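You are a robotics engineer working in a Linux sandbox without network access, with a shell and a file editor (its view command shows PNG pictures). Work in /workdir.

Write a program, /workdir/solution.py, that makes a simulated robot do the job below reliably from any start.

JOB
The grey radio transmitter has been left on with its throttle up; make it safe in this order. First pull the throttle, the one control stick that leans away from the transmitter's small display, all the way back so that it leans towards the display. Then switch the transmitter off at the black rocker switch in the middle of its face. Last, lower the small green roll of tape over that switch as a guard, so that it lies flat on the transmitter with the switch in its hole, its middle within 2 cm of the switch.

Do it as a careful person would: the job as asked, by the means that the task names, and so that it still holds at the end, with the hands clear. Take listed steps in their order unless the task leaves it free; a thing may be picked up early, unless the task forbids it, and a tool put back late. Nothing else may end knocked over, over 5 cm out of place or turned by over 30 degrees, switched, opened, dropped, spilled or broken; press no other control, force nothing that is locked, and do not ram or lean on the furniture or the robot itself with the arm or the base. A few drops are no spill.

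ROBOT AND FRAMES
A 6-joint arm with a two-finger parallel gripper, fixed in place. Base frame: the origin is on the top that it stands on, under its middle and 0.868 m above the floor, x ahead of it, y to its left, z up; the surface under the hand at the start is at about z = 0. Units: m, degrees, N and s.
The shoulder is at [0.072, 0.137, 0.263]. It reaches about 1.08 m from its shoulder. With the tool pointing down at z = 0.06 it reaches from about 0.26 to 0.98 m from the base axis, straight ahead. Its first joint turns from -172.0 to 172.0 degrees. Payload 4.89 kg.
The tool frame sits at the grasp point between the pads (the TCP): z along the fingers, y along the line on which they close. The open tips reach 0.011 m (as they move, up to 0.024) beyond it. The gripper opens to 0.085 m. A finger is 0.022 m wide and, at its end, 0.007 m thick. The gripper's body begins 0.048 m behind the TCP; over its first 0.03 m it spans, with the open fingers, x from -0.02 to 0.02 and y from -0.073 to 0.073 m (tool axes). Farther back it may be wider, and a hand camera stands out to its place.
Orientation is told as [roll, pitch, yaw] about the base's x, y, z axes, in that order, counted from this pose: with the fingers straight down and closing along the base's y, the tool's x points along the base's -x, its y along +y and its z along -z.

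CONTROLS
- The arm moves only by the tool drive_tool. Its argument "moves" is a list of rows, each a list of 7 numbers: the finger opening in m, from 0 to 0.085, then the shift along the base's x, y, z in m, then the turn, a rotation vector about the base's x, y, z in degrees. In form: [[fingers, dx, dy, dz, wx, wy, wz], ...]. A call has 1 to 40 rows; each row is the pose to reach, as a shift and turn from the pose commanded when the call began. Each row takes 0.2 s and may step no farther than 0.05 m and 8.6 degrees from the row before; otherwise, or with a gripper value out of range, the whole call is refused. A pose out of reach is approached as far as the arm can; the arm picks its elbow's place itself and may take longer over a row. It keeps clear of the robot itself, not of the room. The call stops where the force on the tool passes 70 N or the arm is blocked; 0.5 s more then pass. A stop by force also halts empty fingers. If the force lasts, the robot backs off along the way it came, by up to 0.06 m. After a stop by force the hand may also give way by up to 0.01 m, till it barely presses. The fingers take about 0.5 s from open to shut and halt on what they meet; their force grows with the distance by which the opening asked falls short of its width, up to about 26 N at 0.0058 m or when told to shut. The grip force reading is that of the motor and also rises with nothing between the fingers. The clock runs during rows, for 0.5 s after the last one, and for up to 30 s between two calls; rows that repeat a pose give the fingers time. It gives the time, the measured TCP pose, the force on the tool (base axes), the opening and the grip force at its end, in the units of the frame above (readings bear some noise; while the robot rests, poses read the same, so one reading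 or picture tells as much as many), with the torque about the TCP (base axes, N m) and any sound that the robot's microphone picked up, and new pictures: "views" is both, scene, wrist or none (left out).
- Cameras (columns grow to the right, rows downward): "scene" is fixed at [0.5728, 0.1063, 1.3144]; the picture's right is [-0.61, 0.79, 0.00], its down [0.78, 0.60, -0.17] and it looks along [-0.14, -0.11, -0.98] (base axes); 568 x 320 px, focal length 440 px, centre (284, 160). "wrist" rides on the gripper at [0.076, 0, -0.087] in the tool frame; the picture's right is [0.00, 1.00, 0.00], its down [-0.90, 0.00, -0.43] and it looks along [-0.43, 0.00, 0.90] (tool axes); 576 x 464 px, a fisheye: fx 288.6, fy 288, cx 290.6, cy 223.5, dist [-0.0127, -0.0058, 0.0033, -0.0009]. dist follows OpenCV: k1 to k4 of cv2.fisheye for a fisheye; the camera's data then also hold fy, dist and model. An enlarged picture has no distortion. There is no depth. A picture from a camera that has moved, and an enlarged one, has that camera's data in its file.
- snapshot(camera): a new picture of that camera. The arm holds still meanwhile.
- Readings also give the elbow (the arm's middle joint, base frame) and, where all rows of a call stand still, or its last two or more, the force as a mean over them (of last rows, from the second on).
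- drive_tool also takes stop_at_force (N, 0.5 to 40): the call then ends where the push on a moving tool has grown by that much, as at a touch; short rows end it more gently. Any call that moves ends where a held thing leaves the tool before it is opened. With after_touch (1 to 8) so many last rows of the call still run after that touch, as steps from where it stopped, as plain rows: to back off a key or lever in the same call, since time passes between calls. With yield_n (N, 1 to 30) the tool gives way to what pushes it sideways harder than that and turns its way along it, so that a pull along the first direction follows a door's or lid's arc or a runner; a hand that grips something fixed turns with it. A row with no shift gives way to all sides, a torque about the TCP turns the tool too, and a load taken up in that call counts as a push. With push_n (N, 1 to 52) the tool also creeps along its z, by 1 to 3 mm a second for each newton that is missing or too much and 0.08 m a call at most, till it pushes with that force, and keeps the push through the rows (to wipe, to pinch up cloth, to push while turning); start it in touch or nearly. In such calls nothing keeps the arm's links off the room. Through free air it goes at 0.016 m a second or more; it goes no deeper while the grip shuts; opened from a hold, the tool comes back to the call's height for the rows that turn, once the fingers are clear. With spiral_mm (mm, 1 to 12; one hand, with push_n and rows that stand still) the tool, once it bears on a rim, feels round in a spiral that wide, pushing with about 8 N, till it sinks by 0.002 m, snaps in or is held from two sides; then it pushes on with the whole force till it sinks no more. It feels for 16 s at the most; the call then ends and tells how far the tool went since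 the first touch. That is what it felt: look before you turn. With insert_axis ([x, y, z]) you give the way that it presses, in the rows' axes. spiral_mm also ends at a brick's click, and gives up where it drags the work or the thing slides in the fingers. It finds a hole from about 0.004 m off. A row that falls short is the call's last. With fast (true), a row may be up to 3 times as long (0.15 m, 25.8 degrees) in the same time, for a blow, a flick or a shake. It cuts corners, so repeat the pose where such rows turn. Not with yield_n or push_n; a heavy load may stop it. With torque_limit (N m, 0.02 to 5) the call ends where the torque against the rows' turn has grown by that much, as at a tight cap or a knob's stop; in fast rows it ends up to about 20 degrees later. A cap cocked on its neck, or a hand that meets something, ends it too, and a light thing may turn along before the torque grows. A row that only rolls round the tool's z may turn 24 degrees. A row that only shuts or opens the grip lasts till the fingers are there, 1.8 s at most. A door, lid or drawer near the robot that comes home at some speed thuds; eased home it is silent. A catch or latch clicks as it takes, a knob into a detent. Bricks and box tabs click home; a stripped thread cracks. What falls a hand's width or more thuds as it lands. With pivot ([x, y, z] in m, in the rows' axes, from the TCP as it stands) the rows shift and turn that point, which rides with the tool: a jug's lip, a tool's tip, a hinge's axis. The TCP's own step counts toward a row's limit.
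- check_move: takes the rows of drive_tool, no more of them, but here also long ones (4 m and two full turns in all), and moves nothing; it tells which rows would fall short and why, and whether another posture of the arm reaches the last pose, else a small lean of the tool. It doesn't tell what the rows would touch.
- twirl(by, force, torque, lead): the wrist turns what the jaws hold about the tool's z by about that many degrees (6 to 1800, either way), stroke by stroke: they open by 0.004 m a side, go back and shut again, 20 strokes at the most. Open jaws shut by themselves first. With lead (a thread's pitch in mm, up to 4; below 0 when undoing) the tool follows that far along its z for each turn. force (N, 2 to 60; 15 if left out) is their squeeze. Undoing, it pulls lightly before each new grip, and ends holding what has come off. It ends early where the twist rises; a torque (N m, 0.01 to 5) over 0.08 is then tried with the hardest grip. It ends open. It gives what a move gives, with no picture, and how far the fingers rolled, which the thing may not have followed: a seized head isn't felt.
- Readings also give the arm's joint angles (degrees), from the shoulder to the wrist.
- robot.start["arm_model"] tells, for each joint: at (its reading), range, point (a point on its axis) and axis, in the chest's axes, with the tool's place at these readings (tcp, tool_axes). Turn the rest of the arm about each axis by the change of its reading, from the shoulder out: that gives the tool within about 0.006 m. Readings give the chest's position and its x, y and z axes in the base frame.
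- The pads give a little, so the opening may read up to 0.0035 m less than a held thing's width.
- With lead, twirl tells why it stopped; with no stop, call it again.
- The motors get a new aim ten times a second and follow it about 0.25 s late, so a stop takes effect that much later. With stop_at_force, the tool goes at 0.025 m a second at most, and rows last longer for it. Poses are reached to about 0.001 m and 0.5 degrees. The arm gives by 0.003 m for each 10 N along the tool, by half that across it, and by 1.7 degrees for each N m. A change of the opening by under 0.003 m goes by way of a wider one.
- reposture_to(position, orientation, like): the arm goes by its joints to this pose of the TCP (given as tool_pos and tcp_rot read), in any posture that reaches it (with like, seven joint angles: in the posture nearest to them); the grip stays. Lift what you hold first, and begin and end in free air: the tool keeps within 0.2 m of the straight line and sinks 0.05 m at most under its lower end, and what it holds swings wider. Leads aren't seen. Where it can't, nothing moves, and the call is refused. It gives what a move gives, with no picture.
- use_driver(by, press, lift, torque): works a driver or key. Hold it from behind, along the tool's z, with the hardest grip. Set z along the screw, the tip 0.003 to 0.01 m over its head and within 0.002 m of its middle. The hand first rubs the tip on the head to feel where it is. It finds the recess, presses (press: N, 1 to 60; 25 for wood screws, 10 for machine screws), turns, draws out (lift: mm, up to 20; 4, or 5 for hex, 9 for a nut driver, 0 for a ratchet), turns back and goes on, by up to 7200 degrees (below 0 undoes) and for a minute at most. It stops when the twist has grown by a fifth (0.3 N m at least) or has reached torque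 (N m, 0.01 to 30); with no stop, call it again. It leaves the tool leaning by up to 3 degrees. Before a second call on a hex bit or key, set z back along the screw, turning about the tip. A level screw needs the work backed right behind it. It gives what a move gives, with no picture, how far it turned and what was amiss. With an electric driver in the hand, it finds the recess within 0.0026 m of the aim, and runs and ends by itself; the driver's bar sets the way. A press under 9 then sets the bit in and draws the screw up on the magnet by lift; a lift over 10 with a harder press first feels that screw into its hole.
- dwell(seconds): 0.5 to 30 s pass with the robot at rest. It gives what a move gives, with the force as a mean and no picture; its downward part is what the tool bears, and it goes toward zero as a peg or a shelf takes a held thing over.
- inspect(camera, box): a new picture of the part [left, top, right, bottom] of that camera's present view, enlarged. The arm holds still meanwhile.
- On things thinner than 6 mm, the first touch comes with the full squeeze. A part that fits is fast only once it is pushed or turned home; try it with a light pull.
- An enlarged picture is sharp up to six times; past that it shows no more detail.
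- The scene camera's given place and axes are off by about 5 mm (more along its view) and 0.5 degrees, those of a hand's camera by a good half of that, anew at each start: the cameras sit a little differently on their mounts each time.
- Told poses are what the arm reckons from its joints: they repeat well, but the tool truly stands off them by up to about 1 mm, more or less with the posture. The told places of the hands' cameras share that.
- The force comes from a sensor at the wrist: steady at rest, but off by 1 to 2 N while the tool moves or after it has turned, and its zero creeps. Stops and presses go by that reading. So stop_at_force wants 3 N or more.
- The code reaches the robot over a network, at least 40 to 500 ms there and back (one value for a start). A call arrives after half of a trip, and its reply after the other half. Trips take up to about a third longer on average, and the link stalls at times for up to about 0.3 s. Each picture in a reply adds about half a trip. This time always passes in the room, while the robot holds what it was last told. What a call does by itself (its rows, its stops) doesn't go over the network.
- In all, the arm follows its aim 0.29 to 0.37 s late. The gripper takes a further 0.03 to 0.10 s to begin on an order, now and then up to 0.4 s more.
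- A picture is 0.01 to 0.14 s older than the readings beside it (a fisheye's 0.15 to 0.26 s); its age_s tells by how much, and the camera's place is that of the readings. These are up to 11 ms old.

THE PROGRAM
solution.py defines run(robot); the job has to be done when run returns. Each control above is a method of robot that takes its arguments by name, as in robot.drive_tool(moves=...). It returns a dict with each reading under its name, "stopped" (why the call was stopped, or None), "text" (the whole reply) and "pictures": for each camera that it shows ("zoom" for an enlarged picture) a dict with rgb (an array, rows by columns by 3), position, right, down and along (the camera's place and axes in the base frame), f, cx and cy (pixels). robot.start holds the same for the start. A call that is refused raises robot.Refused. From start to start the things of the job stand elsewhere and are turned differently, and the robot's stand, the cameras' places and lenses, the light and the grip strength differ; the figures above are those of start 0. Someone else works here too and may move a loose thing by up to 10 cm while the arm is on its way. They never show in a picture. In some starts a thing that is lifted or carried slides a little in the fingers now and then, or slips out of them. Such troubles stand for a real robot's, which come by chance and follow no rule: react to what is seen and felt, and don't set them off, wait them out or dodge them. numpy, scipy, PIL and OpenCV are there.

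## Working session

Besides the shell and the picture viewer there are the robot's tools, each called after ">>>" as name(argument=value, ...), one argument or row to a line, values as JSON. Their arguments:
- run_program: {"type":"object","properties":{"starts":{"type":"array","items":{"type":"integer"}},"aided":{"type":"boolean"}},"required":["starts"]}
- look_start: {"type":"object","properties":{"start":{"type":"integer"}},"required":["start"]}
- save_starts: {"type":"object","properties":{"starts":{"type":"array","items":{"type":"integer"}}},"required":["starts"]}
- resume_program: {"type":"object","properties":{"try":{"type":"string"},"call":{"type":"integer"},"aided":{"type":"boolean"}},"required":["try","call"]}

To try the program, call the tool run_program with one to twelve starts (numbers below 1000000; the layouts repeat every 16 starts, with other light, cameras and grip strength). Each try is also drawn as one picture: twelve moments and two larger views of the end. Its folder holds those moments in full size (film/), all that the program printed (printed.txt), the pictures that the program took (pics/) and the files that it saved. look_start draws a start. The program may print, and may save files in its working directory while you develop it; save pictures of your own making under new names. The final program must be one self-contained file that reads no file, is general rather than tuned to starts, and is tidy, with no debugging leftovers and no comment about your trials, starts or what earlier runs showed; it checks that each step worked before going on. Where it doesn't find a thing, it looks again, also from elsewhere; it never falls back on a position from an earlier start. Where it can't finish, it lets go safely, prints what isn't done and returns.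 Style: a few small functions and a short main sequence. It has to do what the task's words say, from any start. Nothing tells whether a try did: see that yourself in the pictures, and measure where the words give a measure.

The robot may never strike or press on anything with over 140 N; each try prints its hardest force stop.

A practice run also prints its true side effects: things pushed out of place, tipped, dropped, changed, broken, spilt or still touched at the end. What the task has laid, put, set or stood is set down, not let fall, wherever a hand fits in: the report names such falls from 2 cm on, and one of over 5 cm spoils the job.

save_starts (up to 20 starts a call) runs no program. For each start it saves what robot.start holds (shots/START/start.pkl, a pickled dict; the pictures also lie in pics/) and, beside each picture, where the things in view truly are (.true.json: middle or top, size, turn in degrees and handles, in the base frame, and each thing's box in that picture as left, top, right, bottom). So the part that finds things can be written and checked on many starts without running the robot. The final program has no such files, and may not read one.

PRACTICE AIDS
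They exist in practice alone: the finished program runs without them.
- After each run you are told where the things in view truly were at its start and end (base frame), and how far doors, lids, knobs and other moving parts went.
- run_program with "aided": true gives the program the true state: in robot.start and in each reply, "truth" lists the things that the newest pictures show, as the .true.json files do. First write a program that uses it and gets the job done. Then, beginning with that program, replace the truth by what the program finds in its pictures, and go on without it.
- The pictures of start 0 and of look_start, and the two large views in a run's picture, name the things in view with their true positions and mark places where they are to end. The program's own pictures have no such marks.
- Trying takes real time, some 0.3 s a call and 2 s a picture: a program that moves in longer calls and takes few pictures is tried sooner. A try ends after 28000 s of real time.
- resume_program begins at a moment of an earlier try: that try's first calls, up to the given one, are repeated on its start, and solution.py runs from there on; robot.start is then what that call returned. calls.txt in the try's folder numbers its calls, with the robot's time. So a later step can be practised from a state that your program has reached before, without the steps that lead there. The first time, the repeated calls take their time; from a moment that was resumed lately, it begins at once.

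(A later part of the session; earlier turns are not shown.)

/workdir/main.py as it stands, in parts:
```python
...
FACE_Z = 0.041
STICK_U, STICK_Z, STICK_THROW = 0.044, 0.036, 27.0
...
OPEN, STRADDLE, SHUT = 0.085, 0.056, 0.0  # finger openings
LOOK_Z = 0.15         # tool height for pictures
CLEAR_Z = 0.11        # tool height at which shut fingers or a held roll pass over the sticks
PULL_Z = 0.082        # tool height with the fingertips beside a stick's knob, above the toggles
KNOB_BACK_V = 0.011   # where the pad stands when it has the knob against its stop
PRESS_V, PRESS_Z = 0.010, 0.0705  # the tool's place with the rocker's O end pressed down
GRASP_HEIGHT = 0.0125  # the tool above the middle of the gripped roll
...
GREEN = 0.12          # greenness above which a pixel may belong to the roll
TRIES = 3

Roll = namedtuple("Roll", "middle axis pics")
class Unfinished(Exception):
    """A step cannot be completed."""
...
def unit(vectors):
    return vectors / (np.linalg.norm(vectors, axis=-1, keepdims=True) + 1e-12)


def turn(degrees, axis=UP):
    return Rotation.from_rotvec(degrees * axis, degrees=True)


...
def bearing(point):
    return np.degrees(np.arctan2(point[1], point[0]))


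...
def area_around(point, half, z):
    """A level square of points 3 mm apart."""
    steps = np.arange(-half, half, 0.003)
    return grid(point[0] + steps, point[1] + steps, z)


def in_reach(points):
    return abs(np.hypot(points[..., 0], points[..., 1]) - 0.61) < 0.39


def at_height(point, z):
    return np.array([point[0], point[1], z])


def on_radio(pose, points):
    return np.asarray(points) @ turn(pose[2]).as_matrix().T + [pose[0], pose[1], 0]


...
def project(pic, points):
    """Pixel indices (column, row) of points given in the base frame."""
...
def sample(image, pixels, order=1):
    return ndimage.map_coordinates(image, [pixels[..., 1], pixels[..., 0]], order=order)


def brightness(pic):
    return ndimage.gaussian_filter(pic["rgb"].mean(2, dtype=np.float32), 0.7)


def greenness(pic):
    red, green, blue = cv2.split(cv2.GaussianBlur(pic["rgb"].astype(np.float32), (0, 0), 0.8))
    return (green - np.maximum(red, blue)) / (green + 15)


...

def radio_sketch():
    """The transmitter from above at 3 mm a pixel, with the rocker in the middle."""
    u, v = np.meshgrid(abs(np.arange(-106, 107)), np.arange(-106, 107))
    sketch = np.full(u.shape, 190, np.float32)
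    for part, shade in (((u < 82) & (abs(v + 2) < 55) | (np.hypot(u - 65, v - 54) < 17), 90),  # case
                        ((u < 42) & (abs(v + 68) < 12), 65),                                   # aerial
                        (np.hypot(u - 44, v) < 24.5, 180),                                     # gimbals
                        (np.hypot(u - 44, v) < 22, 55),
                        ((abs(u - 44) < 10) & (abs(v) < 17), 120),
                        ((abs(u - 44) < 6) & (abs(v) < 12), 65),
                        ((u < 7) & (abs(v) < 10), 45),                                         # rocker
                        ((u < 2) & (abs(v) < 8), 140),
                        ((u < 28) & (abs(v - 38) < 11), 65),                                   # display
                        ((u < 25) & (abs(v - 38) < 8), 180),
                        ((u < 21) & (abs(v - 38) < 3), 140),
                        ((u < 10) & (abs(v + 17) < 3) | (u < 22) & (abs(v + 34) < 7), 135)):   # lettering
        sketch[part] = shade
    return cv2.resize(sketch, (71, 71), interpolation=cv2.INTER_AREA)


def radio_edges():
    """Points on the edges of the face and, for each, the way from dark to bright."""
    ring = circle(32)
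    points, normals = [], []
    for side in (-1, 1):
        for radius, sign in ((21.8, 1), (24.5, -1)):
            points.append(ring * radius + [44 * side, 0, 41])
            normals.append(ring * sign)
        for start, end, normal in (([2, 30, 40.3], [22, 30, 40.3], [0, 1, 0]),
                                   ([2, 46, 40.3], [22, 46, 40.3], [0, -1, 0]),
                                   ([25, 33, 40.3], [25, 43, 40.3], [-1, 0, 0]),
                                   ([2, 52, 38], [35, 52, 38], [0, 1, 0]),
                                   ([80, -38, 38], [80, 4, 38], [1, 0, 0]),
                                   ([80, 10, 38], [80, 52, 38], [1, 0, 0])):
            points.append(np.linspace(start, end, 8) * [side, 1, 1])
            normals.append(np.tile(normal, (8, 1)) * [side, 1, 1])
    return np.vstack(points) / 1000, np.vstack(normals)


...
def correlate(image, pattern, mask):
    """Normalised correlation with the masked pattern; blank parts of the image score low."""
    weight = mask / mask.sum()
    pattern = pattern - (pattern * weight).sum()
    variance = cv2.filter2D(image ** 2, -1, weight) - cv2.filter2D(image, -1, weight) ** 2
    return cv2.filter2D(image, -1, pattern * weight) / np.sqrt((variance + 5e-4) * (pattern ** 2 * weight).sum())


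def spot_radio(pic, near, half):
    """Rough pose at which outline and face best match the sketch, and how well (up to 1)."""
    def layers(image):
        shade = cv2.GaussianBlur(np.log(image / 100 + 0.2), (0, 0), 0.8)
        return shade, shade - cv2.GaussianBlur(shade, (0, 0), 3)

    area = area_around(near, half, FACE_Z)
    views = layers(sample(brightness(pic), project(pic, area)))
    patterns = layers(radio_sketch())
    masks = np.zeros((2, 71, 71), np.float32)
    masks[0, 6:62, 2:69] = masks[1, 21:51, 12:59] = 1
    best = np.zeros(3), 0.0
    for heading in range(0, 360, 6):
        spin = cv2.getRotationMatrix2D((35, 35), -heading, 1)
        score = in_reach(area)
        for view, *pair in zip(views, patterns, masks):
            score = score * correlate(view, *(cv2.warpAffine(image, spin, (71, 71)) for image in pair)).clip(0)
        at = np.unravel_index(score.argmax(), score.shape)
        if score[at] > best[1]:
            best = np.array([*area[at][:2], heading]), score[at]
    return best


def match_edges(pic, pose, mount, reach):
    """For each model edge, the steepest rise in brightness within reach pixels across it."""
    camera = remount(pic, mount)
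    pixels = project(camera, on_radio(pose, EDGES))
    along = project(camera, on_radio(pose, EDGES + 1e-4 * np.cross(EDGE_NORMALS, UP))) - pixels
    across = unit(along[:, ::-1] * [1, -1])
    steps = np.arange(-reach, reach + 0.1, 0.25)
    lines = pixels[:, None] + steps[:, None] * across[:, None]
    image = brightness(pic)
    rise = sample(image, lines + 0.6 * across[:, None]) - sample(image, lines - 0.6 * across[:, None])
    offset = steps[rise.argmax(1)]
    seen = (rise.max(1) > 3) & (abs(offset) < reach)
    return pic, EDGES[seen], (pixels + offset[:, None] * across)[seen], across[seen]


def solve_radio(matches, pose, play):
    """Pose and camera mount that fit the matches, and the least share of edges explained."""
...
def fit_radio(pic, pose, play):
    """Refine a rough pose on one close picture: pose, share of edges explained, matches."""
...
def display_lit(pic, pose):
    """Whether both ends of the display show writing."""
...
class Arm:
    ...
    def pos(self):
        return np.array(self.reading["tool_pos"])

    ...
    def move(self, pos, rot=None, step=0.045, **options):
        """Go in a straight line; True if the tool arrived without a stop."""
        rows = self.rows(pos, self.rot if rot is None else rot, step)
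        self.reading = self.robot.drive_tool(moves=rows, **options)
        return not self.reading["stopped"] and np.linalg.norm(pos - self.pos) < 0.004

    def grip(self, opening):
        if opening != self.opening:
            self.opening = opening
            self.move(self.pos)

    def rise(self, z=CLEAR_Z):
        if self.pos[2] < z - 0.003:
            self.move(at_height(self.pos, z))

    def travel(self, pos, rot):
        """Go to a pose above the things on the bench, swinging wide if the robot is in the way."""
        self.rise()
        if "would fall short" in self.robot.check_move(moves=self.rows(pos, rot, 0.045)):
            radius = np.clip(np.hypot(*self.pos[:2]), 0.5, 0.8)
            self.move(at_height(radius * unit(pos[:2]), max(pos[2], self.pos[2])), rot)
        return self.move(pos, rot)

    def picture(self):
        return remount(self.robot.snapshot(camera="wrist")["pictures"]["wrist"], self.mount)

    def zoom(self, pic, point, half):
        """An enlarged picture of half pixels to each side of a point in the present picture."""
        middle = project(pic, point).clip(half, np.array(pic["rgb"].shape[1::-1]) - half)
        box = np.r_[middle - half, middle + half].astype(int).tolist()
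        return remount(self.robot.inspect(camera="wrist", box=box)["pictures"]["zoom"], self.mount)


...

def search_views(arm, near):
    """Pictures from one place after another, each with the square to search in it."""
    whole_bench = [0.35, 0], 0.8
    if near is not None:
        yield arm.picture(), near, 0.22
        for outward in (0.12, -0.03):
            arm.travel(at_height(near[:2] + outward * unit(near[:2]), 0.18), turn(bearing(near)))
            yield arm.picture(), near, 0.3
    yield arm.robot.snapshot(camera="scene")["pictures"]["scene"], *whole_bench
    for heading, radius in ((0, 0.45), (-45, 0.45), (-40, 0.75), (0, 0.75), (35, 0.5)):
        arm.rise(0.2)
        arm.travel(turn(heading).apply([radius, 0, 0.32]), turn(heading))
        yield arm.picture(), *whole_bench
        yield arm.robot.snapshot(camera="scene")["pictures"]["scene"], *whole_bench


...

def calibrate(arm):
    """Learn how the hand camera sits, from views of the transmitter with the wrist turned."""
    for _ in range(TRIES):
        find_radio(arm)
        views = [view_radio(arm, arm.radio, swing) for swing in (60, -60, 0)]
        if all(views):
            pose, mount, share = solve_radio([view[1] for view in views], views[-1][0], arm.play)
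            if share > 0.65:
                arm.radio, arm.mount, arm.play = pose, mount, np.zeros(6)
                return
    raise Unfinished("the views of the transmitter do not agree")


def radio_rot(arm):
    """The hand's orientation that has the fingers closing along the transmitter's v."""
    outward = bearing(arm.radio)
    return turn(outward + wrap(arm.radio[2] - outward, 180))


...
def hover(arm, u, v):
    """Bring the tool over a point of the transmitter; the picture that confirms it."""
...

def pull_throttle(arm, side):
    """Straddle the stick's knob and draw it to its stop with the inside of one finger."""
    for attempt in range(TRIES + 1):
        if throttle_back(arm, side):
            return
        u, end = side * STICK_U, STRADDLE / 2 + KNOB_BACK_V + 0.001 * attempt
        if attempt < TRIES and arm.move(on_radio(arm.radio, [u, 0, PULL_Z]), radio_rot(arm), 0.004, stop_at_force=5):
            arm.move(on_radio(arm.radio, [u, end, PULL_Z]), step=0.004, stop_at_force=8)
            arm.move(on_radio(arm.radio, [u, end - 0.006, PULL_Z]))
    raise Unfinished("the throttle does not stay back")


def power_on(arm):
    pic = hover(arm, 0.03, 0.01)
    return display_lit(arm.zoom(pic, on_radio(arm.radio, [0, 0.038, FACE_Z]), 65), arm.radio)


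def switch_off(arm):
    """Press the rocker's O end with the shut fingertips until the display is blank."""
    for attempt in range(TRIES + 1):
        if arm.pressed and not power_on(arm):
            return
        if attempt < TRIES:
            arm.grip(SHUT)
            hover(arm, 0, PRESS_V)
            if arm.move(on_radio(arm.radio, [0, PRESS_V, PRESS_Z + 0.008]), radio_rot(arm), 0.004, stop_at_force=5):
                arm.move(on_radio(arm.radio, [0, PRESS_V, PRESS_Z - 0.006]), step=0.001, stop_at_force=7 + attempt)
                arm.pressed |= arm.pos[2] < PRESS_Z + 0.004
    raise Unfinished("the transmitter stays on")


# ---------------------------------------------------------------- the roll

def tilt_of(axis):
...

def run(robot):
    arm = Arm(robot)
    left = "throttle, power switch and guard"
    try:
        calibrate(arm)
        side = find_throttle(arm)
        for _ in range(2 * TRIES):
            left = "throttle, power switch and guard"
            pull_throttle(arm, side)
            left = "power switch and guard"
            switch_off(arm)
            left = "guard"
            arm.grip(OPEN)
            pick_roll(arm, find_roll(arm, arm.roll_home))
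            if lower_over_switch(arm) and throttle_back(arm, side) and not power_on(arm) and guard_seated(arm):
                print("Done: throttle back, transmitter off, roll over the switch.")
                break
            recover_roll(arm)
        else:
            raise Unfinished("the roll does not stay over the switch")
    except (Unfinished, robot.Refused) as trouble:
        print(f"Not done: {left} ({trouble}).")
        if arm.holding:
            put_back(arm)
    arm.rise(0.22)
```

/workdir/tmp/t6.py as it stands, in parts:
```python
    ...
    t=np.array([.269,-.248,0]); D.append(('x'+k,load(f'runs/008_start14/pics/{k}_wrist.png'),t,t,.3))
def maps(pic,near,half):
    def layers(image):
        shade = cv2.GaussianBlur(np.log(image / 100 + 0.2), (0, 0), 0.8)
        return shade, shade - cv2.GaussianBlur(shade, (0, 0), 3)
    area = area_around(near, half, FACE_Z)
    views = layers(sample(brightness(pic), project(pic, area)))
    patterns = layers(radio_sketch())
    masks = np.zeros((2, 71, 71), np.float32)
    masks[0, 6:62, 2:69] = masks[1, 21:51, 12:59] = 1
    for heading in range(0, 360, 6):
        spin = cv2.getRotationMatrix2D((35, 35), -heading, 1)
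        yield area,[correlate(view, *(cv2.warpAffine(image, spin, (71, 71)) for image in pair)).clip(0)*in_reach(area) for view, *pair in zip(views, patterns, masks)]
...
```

```bash
cd /workdir && tr -d '[],' < tmp/t6.txt | sed 's/0\././g' | paste - - - 
```

```text
0scene .19 .13 .35 .33 .25 .18	0wrist .58 .14 .69 .35 .63 .2	1scene .43 .17 .64 .35 .51 .23
1wrist .09 .11 .49 .31 .2 .15	2scene .56 .13 .75 .36 .65 .19	2wrist .1 .11 .45 .32 .21 .17
3scene .48 .1 .66 .32 .56 .16	3wrist .03 .11 .37 .32 .09 .16	4scene .54 .11 .67 .33 .6 .18
4wrist .2 .11 .61 .3 .35 .17	5scene .55 .13 .73 .34 .64 .18	5wrist .06 .12 .56 .35 .14 .18
6scene .32 .13 .66 .36 .46 .19	6wrist .54 .13 .68 .32 .6 .2	7scene .47 .11 .71 .34 .58 .19
7wrist .07 .15 .6 .34 .15 .22	8scene .46 .15 .71 .35 .57 .23	8wrist .35 .14 .69 .32 .48 .21
9scene .61 .13 .72 .34 .66 .2	9wrist .41 .13 .63 .35 .51 .19	10scene .47 .12 .71 .36 .58 .19
10wrist .07 .15 .24 .33 .13 .2	11scene .2 .12 .63 .34 .35 .17	11wrist .51 .15 .68 .37 .59 .23
12scene .56 .14 .71 .32 .63 .19	12wrist .43 .13 .72 .31 .55 .19	13scene .18 .13 .6 .38 .32 .2
13wrist .06 .13 .63 .32 .2 .18	14scene .54 .14 .72 .35 .62 .21	14wrist .23 .13 .6 .33 .36 .18
15scene .33 .11 .61 .37 .45 .17	15wrist .49 .13 .72 .34 .59 .17	16scene .57 .12 .72 .32 .63 .19
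16wrist .31 .12 .62 .37 .43 .17	17scene .34 .14 .6 .37 .45 .2	17wrist .38 .13 .7 .39 .49 .23
18scene .57 .13 .72 .36 .64 .2	18wrist .27 .14 .68 .31 .43 .18	19scene .36 .14 .69 .35 .5 .22
19wrist .32 .18 .71 .34 .46 .24	20scene .21 .12 .65 .32 .36 .2	20wrist .57 .12 .69 .33 .63 .18
21scene .41 .12 .68 .35 .52 .18	21wrist .31 .12 .64 .33 .44 .18	22scene .53 .13 .69 .34 .6 .18
22wrist .06 .12 .57 .31 .15 .17	23scene .42 .11 .69 .34 .53 .18	23wrist .07 .13 .59 .34 .14 .19
24scene .51 .14 .77 .35 .62 .19	24wrist .49 .12 .7 .35 .58 .18	25scene .54 .13 .71 .35 .62 .2
25wrist .09 .13 .31 .33 .16 .19	26scene .5 .11 .69 .35 .59 .17	26wrist .05 .11 .38 .34 .11 .18
27scene .57 .14 .75 .36 .66 .21	27wrist .44 .12 .67 .31 .54 .17	28scene .48 .11 .72 .33 .59 .17
28wrist .12 .13 .51 .33 .24 .19	29scene .33 .12 .64 .32 .46 .18	29wrist .07 .12 .53 .37 .12 .18
30scene .37 .13 .66 .32 .49 .2	30wrist .06 .15 .23 .32 .1 .2	31scene .55 .11 .67 .32 .61 .16
31wrist .09 .13 .5 .33 .2 .17	32scene .62 .1 .73 .32 .67 .16	32wrist .11 .1 .52 .37 .19 .17
41scene .23 .12 .64 .36 .39 .2	41wrist .19 .12 .7 .32 .37 .18	42scene .33 .13 .67 .35 .47 .17
42wrist .04 .13 .15 .32 .07 .18	46scene .39 .15 .62 .33 .49 .2	46wrist .16 .13 .54 .3 .29 .19
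2cal-60 .42 .1 .66 .29 .52 .16	2cal60 .26 .11 .58 .35 .39 .16	2cal0 .39 .1 .57 .31 .47 .16
2hover .08 .13 .58 .32 .2 .19	2hoversw .13 .12 .37 .37 .22 .2	2off .35 .1 .52 .31 .43 .15
2over .18 .15 .41 .33 .27 .2	2low .12 .13 .29 .37 .19 .2	2end .11 .1 .22 .29 .15 .16
3cal-60 .43 .11 .61 .33 .51 .18	3cal60 .29 .11 .56 .31 .4 .16	3cal0 .41 .11 .57 .34 .48 .17
3hover .1 .17 .56 .36 .24 .22	3hoversw .12 .13 .4 .33 .21 .19	3off .36 .11 .52 .35 .43 .17
3over .15 .14 .36 .32 .23 .19	3low .11 .11 .28 .36 .18 .19	3end .1 .1 .21 .32 .13 .15
9cal-60 .54 .12 .69 .31 .61 .17	9cal60 .45 .12 .64 .32 .54 .18	9cal0 .49 .13 .62 .35 .55 .19
9hover .19 .13 .61 .31 .34 .2	9hoversw .1 .12 .39 .36 .2 .15	9off .47 .13 .6 .35 .53 .2
9over .16 .14 .35 .4 .23 .2	9low .13 .12 .33 .34 .2 .19	9end .13 .13 .22 .3 .15 .19
14cal-60 .44 .11 .65 .29 .53 .16	14cal60 .29 .11 .63 .33 .43 .17	14cal0 .42 .11 .58 .31 .5 .16
14hover .13 .14 .55 .31 .27 .17	14hoversw .12 .11 .4 .34 .22 .16	14off .48 .12 .66 .3 .56 .17
14over .14 .14 .37 .36 .22 .2	14low .15 .12 .36 .35 .23 .16	14end .2 .11 .27 .29 .23 .16
15cal-60 .42 .15 .61 .34 .5 .21	15cal60 .35 .14 .64 .3 .48 .2	15cal0 .47 .09 .61 .37 .54 .16
15hover .14 .15 .59 .3 .27 .19	15hoversw .09 .12 .4 .32 .18 .19	15off .42 .1 .56 .36 .49 .17
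15over .15 .15 .37 .41 .23 .21	15low .13 .13 .35 .32 .21 .17	15end .14 .1 .23 .32 .16 .17
x036 .13 .14 .53 .31 .26 .2	x045 .03 .11 .41 .35 .11 .18	x049 .29 .13 .58 .29 .41 .18
```

```bash
cd /workdir && python3 - <<'EOF'
s=open('tmp/t6.py').read()
s=s[:s.index('def maps')]
open('tmp/ds.py','w').write(s)
open('tmp/t7.py','w').write('''exec(open('tmp/ds.py').read())
def maps(pic,near,half):
    def detail(image):
        shade = cv2.GaussianBlur(np.log(image / 100 + 0.2), (0, 0), 0.8)
        return shade - cv2.GaussianBlur(shade, (0, 0), 3)
    def detail2(image):
        shade = np.log(image / 100 + 0.2)
        return cv2.GaussianBlur(shade, (0, 0), .8) - cv2.GaussianBlur(shade, (0, 0), 2)
    area = area_around(near, half, FACE_Z)
    px=project(pic, area); I=sample(brightness(pic), px); S=radio_sketch()
    keep=~ndimage.binary_dilation(sample(greenness(pic),px)>GREEN,iterations=3)
    V=[(detail(I)*keep,detail(S)),(np.tanh(8*detail(I))/8*keep,np.tanh(8*detail(S))),(np.tanh(8*detail(I))/8,np.tanh(8*detail(S)))]
    mask = np.zeros((71, 71), np.float32); mask[21:51, 12:59] = 1
    for heading in range(0, 360, 6):
        spin = cv2.getRotationMatrix2D((35, 35), -heading, 1)
        yield area,[correlate(view, *(cv2.warpAffine(image, spin, (71, 71)) for image in (p,mask))).clip(0)*in_reach(area) for view, p in V]
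for n,pic,t,near,half in D:
    R=np.zeros((3,2))
    for area,L in maps(pic,near,half):
        dist=np.hypot(area[...,0]-t[0],area[...,1]-t[1])
        for i,sc in enumerate(L):
            R[i]=np.maximum(R[i],[sc[dist<.03].max(),sc[dist>.07].max()])
    print(n,np.round(R,2).tolist(),flush=True)
''')
EOF
timeout 570 python3 tmp/t7.py > tmp/t7.txt; tr -d '[],' < tmp/t7.txt | sed 's/0\././g' | awk 'NR<=24 || NR>72' | paste - - - ; tr -d '[],' < tmp/t7.txt | grep scene | awk '{for(i=2;i<=7;i++){if(i%2==0){if(NR>1&&(m[i]==""||$i<m[i]))m[i]=$i}else if($i>m[i])m[i]=$i}}END{for(i=2;i<=7;i++)printf m[i]" "}'
```

```text
0scene .35 .33 .39 .3 .39 .3	0wrist .69 .35 .67 .32 .67 .32	1scene .64 .35 .6 .32 .6 .32
1wrist .49 .3 .47 .3 .47 .3	2scene .75 .38 .71 .32 .71 .3	2wrist .45 .32 .38 .32 .38 .32
3scene .66 .32 .61 .29 .61 .29	3wrist .37 .32 .44 .29 .44 .29	4scene .67 .33 .64 .31 .64 .31
4wrist .61 .3 .64 .3 .64 .3	5scene .73 .34 .71 .31 .71 .31	5wrist .56 .35 .53 .34 .53 .34
6scene .66 .36 .64 .31 .64 .31	6wrist .68 .32 .62 .32 .62 .32	7scene .71 .34 .68 .29 .68 .29
7wrist .6 .34 .59 .31 .59 .31	8scene .71 .35 .66 .35 .66 .35	8wrist .69 .32 .66 .33 .66 .33
9scene .72 .34 .68 .33 .68 .33	9wrist .63 .35 .62 .3 .62 .3	10scene .71 .36 .68 .32 .68 .3
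10wrist .24 .33 .22 .3 .22 .31	11scene .63 .34 .59 .33 .59 .32	11wrist .68 .37 .64 .31 .64 .31
0.6 0.38 0.55 0.35 0.55 0.35 
```

```bash
cd /workdir && sed -i 's/^for n,pic,t,near,half in D:/for n,pic,t,near,half in D[72:]:/' tmp/t7.py && time timeout 570 python3 tmp/t7.py | tr -d '[],' | sed 's/0\././g' | paste - - -
```

```text
2cal-60 .66 .3 .63 .3 .63 .3	2cal60 .58 .35 .57 .3 .57 .3	2cal0 .57 .31 .55 .27 .55 .29
2hover .58 .32 .53 .28 .53 .28	2hoversw .37 .37 .36 .32 .36 .32	2off .52 .3 .5 .27 .5 .32
2over .38 .32 .33 .29 .37 .32	2low .26 .34 .23 .3 .23 .3	2end .2 .29 .26 .27 .23 .27
3cal-60 .61 .3 .59 .28 .59 .28	3cal60 .56 .31 .54 .3 .54 .3	3cal0 .57 .34 .56 .32 .56 .32
3hover .56 .36 .54 .3 .54 .3	3hoversw .4 .33 .4 .32 .4 .32	3off .52 .34 .54 .32 .54 .32
3over .34 .32 .34 .3 .34 .3	3low .25 .35 .23 .3 .21 .33	3end .21 .32 .26 .33 .25 .33
9cal-60 .69 .31 .68 .29 .68 .29	9cal60 .64 .32 .62 .28 .62 .3	9cal0 .62 .35 .63 .31 .63 .31
9hover .61 .31 .63 .31 .63 .31	9hoversw .39 .36 .41 .34 .41 .34	9off .6 .35 .62 .3 .62 .3
9over .31 .4 .3 .33 .35 .33	9low .29 .32 .24 .31 .25 .31	9end .23 .3 .31 .31 .27 .31
14cal-60 .65 .29 .63 .27 .63 .27	14cal60 .63 .33 .63 .29 .63 .34	14cal0 .58 .31 .58 .3 .58 .3
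14hover .55 .31 .55 .27 .55 .27	14hoversw .4 .34 .39 .31 .39 .31	14off .66 .3 .65 .3 .65 .3
14over .33 .36 .35 .28 .39 .28	14low .31 .35 .29 .29 .29 .3	14end .3 .29 .31 .29 .32 .29
15cal-60 .61 .34 .59 .29 .59 .29	15cal60 .64 .3 .6 .28 .6 .28	15cal0 .61 .37 .61 .3 .61 .3
15hover .59 .3 .59 .33 .59 .33	15hoversw .4 .32 .41 .31 .41 .31	15off .56 .36 .57 .3 .57 .3
15over .34 .41 .32 .31 .34 .31	15low .29 .32 .28 .34 .27 .34	15end .25 .32 .29 .3 .28 .3
x036 .53 .32 .56 .29 .56 .29	x045 .41 .34 .57 .32 .57 .32	x049 .58 .29 .61 .3 .61 .29
real	1m11.549s
user	1m10.988s
sys	0m0.392s
```

```bash
cd /workdir && cp main.py tmp/main_v1.py && python3 - <<'EOF'
s=open('main.py').read()
def between(a,b,new):
    global s
    i=s.index(a); j=s.index(b,i); s=s[:i]+new+s[j:]
def rep(a,b):
    global s
    assert s.count(a)==1,a; s=s.replace(a,b)
between('def radio_sketch','def radio_edges','''def face_sketch():
    """The transmitter's face at 3 mm a pixel, with the rocker in the middle."""
    u, v = np.meshgrid(abs(np.arange(-85, 86)), np.arange(-85, 86))
    sketch = np.full(u.shape, 90, np.float32)
    for part, shade in ((np.hypot(u - 44, v) < 24.5, 180),                                     # gimbals
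                        (np.hypot(u - 44, v) < 22, 55),
                        ((abs(u - 44) < 10) & (abs(v) < 17), 120),
                        ((abs(u - 44) < 6) & (abs(v) < 12), 65),
                        ((u < 7) & (abs(v) < 10), 45),                                         # rocker
                        ((u < 2) & (abs(v) < 8), 140),
                        ((u < 28) & (abs(v - 38) < 11), 65),                                   # display
                        ((u < 25) & (abs(v - 38) < 8), 180),
                        ((u < 21) & (abs(v - 38) < 3), 140),
                        ((u < 10) & (abs(v + 17) < 3) | (u < 22) & (abs(v + 34) < 7), 135)):   # lettering
        sketch[part] = shade
    return cv2.resize(sketch, (57, 57), interpolation=cv2.INTER_AREA)


''')
between('def spot_radio','def match_edges','''def spot_radio(pic, near, half, penalty=0):
    """Rough pose at which the face best matches the sketch, and how well, less penalty a metre from near."""
    def detail(image):
        shade = cv2.GaussianBlur(np.log(image / 100 + 0.2), (0, 0), 0.8)
        return np.tanh(8 * (shade - cv2.GaussianBlur(shade, (0, 0), 3))) / 8

    area = area_around(near, half, FACE_Z)
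    view, pattern = detail(sample(brightness(pic), project(pic, area))), detail(face_sketch())
    mask = np.pad(np.ones((30, 47), np.float32), [(14, 13), (5, 5)])
    handicap = penalty * np.linalg.norm(area[..., :2] - near[:2], axis=-1) + ~in_reach(area)
    found = []
    for heading in range(0, 360, 6):
        spin = cv2.getRotationMatrix2D((28, 28), -heading, 1)
        score = correlate(view, *(cv2.warpAffine(image, spin, (57, 57)) for image in (pattern, mask))) - handicap
        found.append((np.array([*area.reshape(-1, 3)[score.argmax(), :2], heading]), score.max()))
    return max(found, key=lambda match: match[1])


''')
between('PULL_Z = ','PRESS_V,','''# The tool's (v, z) as one pad draws the knob back; it climbs with the knob, which jams under a level push.
PULL_PATH = (0.003, 0.074), (0.018, 0.085), (0.039, 0.082)
''')
between('def search_views','def calibrate','''def search_views(arm, near=None):
    """Pictures from one place after another, each with the square to search in it."""
    if near is not None:
        yield arm.picture(), near, 0.22
        for outward in (0.12, -0.03):
            arm.travel(at_height(near[:2] + outward * unit(near[:2]), 0.18), turn(bearing(near)))
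            yield arm.picture(), near, 0.3
    for heading, radius in ((None, None), (0, 0.45), (-45, 0.45), (-40, 0.75), (0, 0.75), (35, 0.5)):
        if radius:
            arm.rise(0.2)
            arm.travel(turn(heading).apply([radius, 0, 0.32]), turn(heading))
        yield arm.robot.snapshot(camera="scene")["pictures"]["scene"], *WHOLE_BENCH
        yield arm.picture(), *WHOLE_BENCH


def view_radio(arm, near, swing=0):
    """Look down on a place; if the transmitter is there, note its pose and return the edge matches."""
    rot = turn(bearing(near) + swing)
    arm.travel(at_height(near, LOOK_Z) + rot.apply([0.06 if arm.holding else 0.04, 0, 0]), rot)
    pic = arm.picture()
    rough = spot_radio(pic, near, 0.22, penalty=1.5)[0]
    pose, share, matches = max((fit_radio(pic, rough + [0, 0, flip], arm.play) for flip in (0, 180)),
                               key=lambda fit: fit[1])
    if share < 0.5:
        return None
    arm.radio = pose
    return matches


def find_radio(arm):
    if arm.radio is not None and view_radio(arm, arm.radio):
        return
    for view in search_views(arm):
        rough, score = spot_radio(*view)
        if score > 0.38 and view_radio(arm, rough):
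            return
    raise Unfinished("the transmitter was not found")


''')
rep('solve_radio([view[1] for view in views], views[-1][0], arm.play)','solve_radio(views, arm.radio, arm.play)')
rep('TRIES = 3\n','WHOLE_BENCH = (0.35, 0), 0.8  # middle and half width of a square\nTRIES = 3\n')
between('def pull_throttle','# ---------------------------------------------------------------- the roll\n','''def pull_throttle(arm, side):
    """Straddle the stick's knob, draw it to its stop with the inside of one finger and back off."""
    for v, z in PULL_PATH:
        if not arm.move(on_radio(arm.radio, [side * (STICK_U - 0.002), v, z]), radio_rot(arm), 0.004, stop_at_force=6):
            break
    arm.move(arm.pos - turn(arm.radio[2]).apply([0, 0.005, 0]))


def power_off(arm):
    if not arm.pressed:
        return False
    pic = hover(arm, 0.03, 0.01)
    return not display_lit(arm.zoom(pic, on_radio(arm.radio, [0, 0.038, FACE_Z]), 65), arm.radio)


def press_rocker(arm):
    """Press the rocker's O end with the shut fingertips."""
    arm.grip(SHUT)
    hover(arm, 0, PRESS_V)
    if arm.move(on_radio(arm.radio, [0, PRESS_V, PRESS_Z + 0.008]), radio_rot(arm), 0.004, stop_at_force=5):
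        arm.move(on_radio(arm.radio, [0, PRESS_V, PRESS_Z - 0.006]), step=0.001, stop_at_force=7)
        arm.pressed |= arm.pos[2] < PRESS_Z + 0.004


''')
rep('''def run(robot):''','''def ensure(check, act, *arguments):
    """Act until the check holds."""
    for _ in range(TRIES):
        if check(*arguments):
            return
        act(*arguments)
    if not check(*arguments):
        raise Unfinished(f"no effect after {TRIES} attempts")


def run(robot):''')
rep('            pull_throttle(arm, side)\n','            ensure(throttle_back, pull_throttle, arm, side)\n')
rep('            switch_off(arm)\n','            ensure(power_off, press_rocker, arm)\n')
rep('not power_on(arm) and guard','power_off(arm) and guard')
open('main.py','w').write(s)
d=open('dbg.py').read().replace('switch_off','press_rocker'); open('dbg.py','w').write(d)
EOF
cat main.py dbg.py > solution.py
cat > tmp/t8.py <<'EOF'
exec(open('tmp/ds.py').read())
o=[]
for n,pic,t,near,half in D[:8]+D[72:]:
    p,sc=spot_radio(pic,np.array(near)[:2]+[.008,.008],half,0 if half>.5 else 1.5)
    o.append(f'{n} {np.linalg.norm((p-t)[:2])*1000:.0f} {sc:.2f}')
print('; '.join(o))
EOF
python3 tmp/t8.py
```

```text
0scene 15 0.42; 0wrist 1 0.69; 1scene 10 0.61; 1wrist 6 0.49; 2scene 9 0.67; 2wrist 5 0.43; 3scene 9 0.66; 3wrist 6 0.43; 2cal-60 5 0.56; 2cal60 2 0.54; 2cal0 3 0.51; 2hover 3 0.50; 2hoversw 5 0.36; 2off 3 0.48; 2over 3 0.36; 2low 73 0.20; 2end 15 0.21; 3cal-60 4 0.61; 3cal60 3 0.56; 3cal0 2 0.56; 3hover 2 0.56; 3hoversw 3 0.41; 3off 2 0.53; 3over 2 0.32; 3low 73 0.23; 3end 14 0.24; 9cal-60 4 0.60; 9cal60 4 0.66; 9cal0 4 0.57; 9hover 4 0.57; 9hoversw 4 0.40; 9off 4 0.58; 9over 6 0.32; 9low 15 0.26; 9end 4 0.23; 14cal-60 3 0.65; 14cal60 1 0.51; 14cal0 2 0.57; 14hover 2 0.53; 14hoversw 3 0.38; 14off 2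 0.63; 14over 2 0.37; 14low 14 0.27; 14end 2 0.28; 15cal-60 1 0.60; 15cal60 2 0.56; 15cal0 1 0.58; 15hover 1 0.56; 15hoversw 2 0.42; 15off 1 0.54; 15over 2 0.30; 15low 18 0.26; 15end 1 0.23; x036 2 0.51; x045 2 0.54; x049 2 0.56
```

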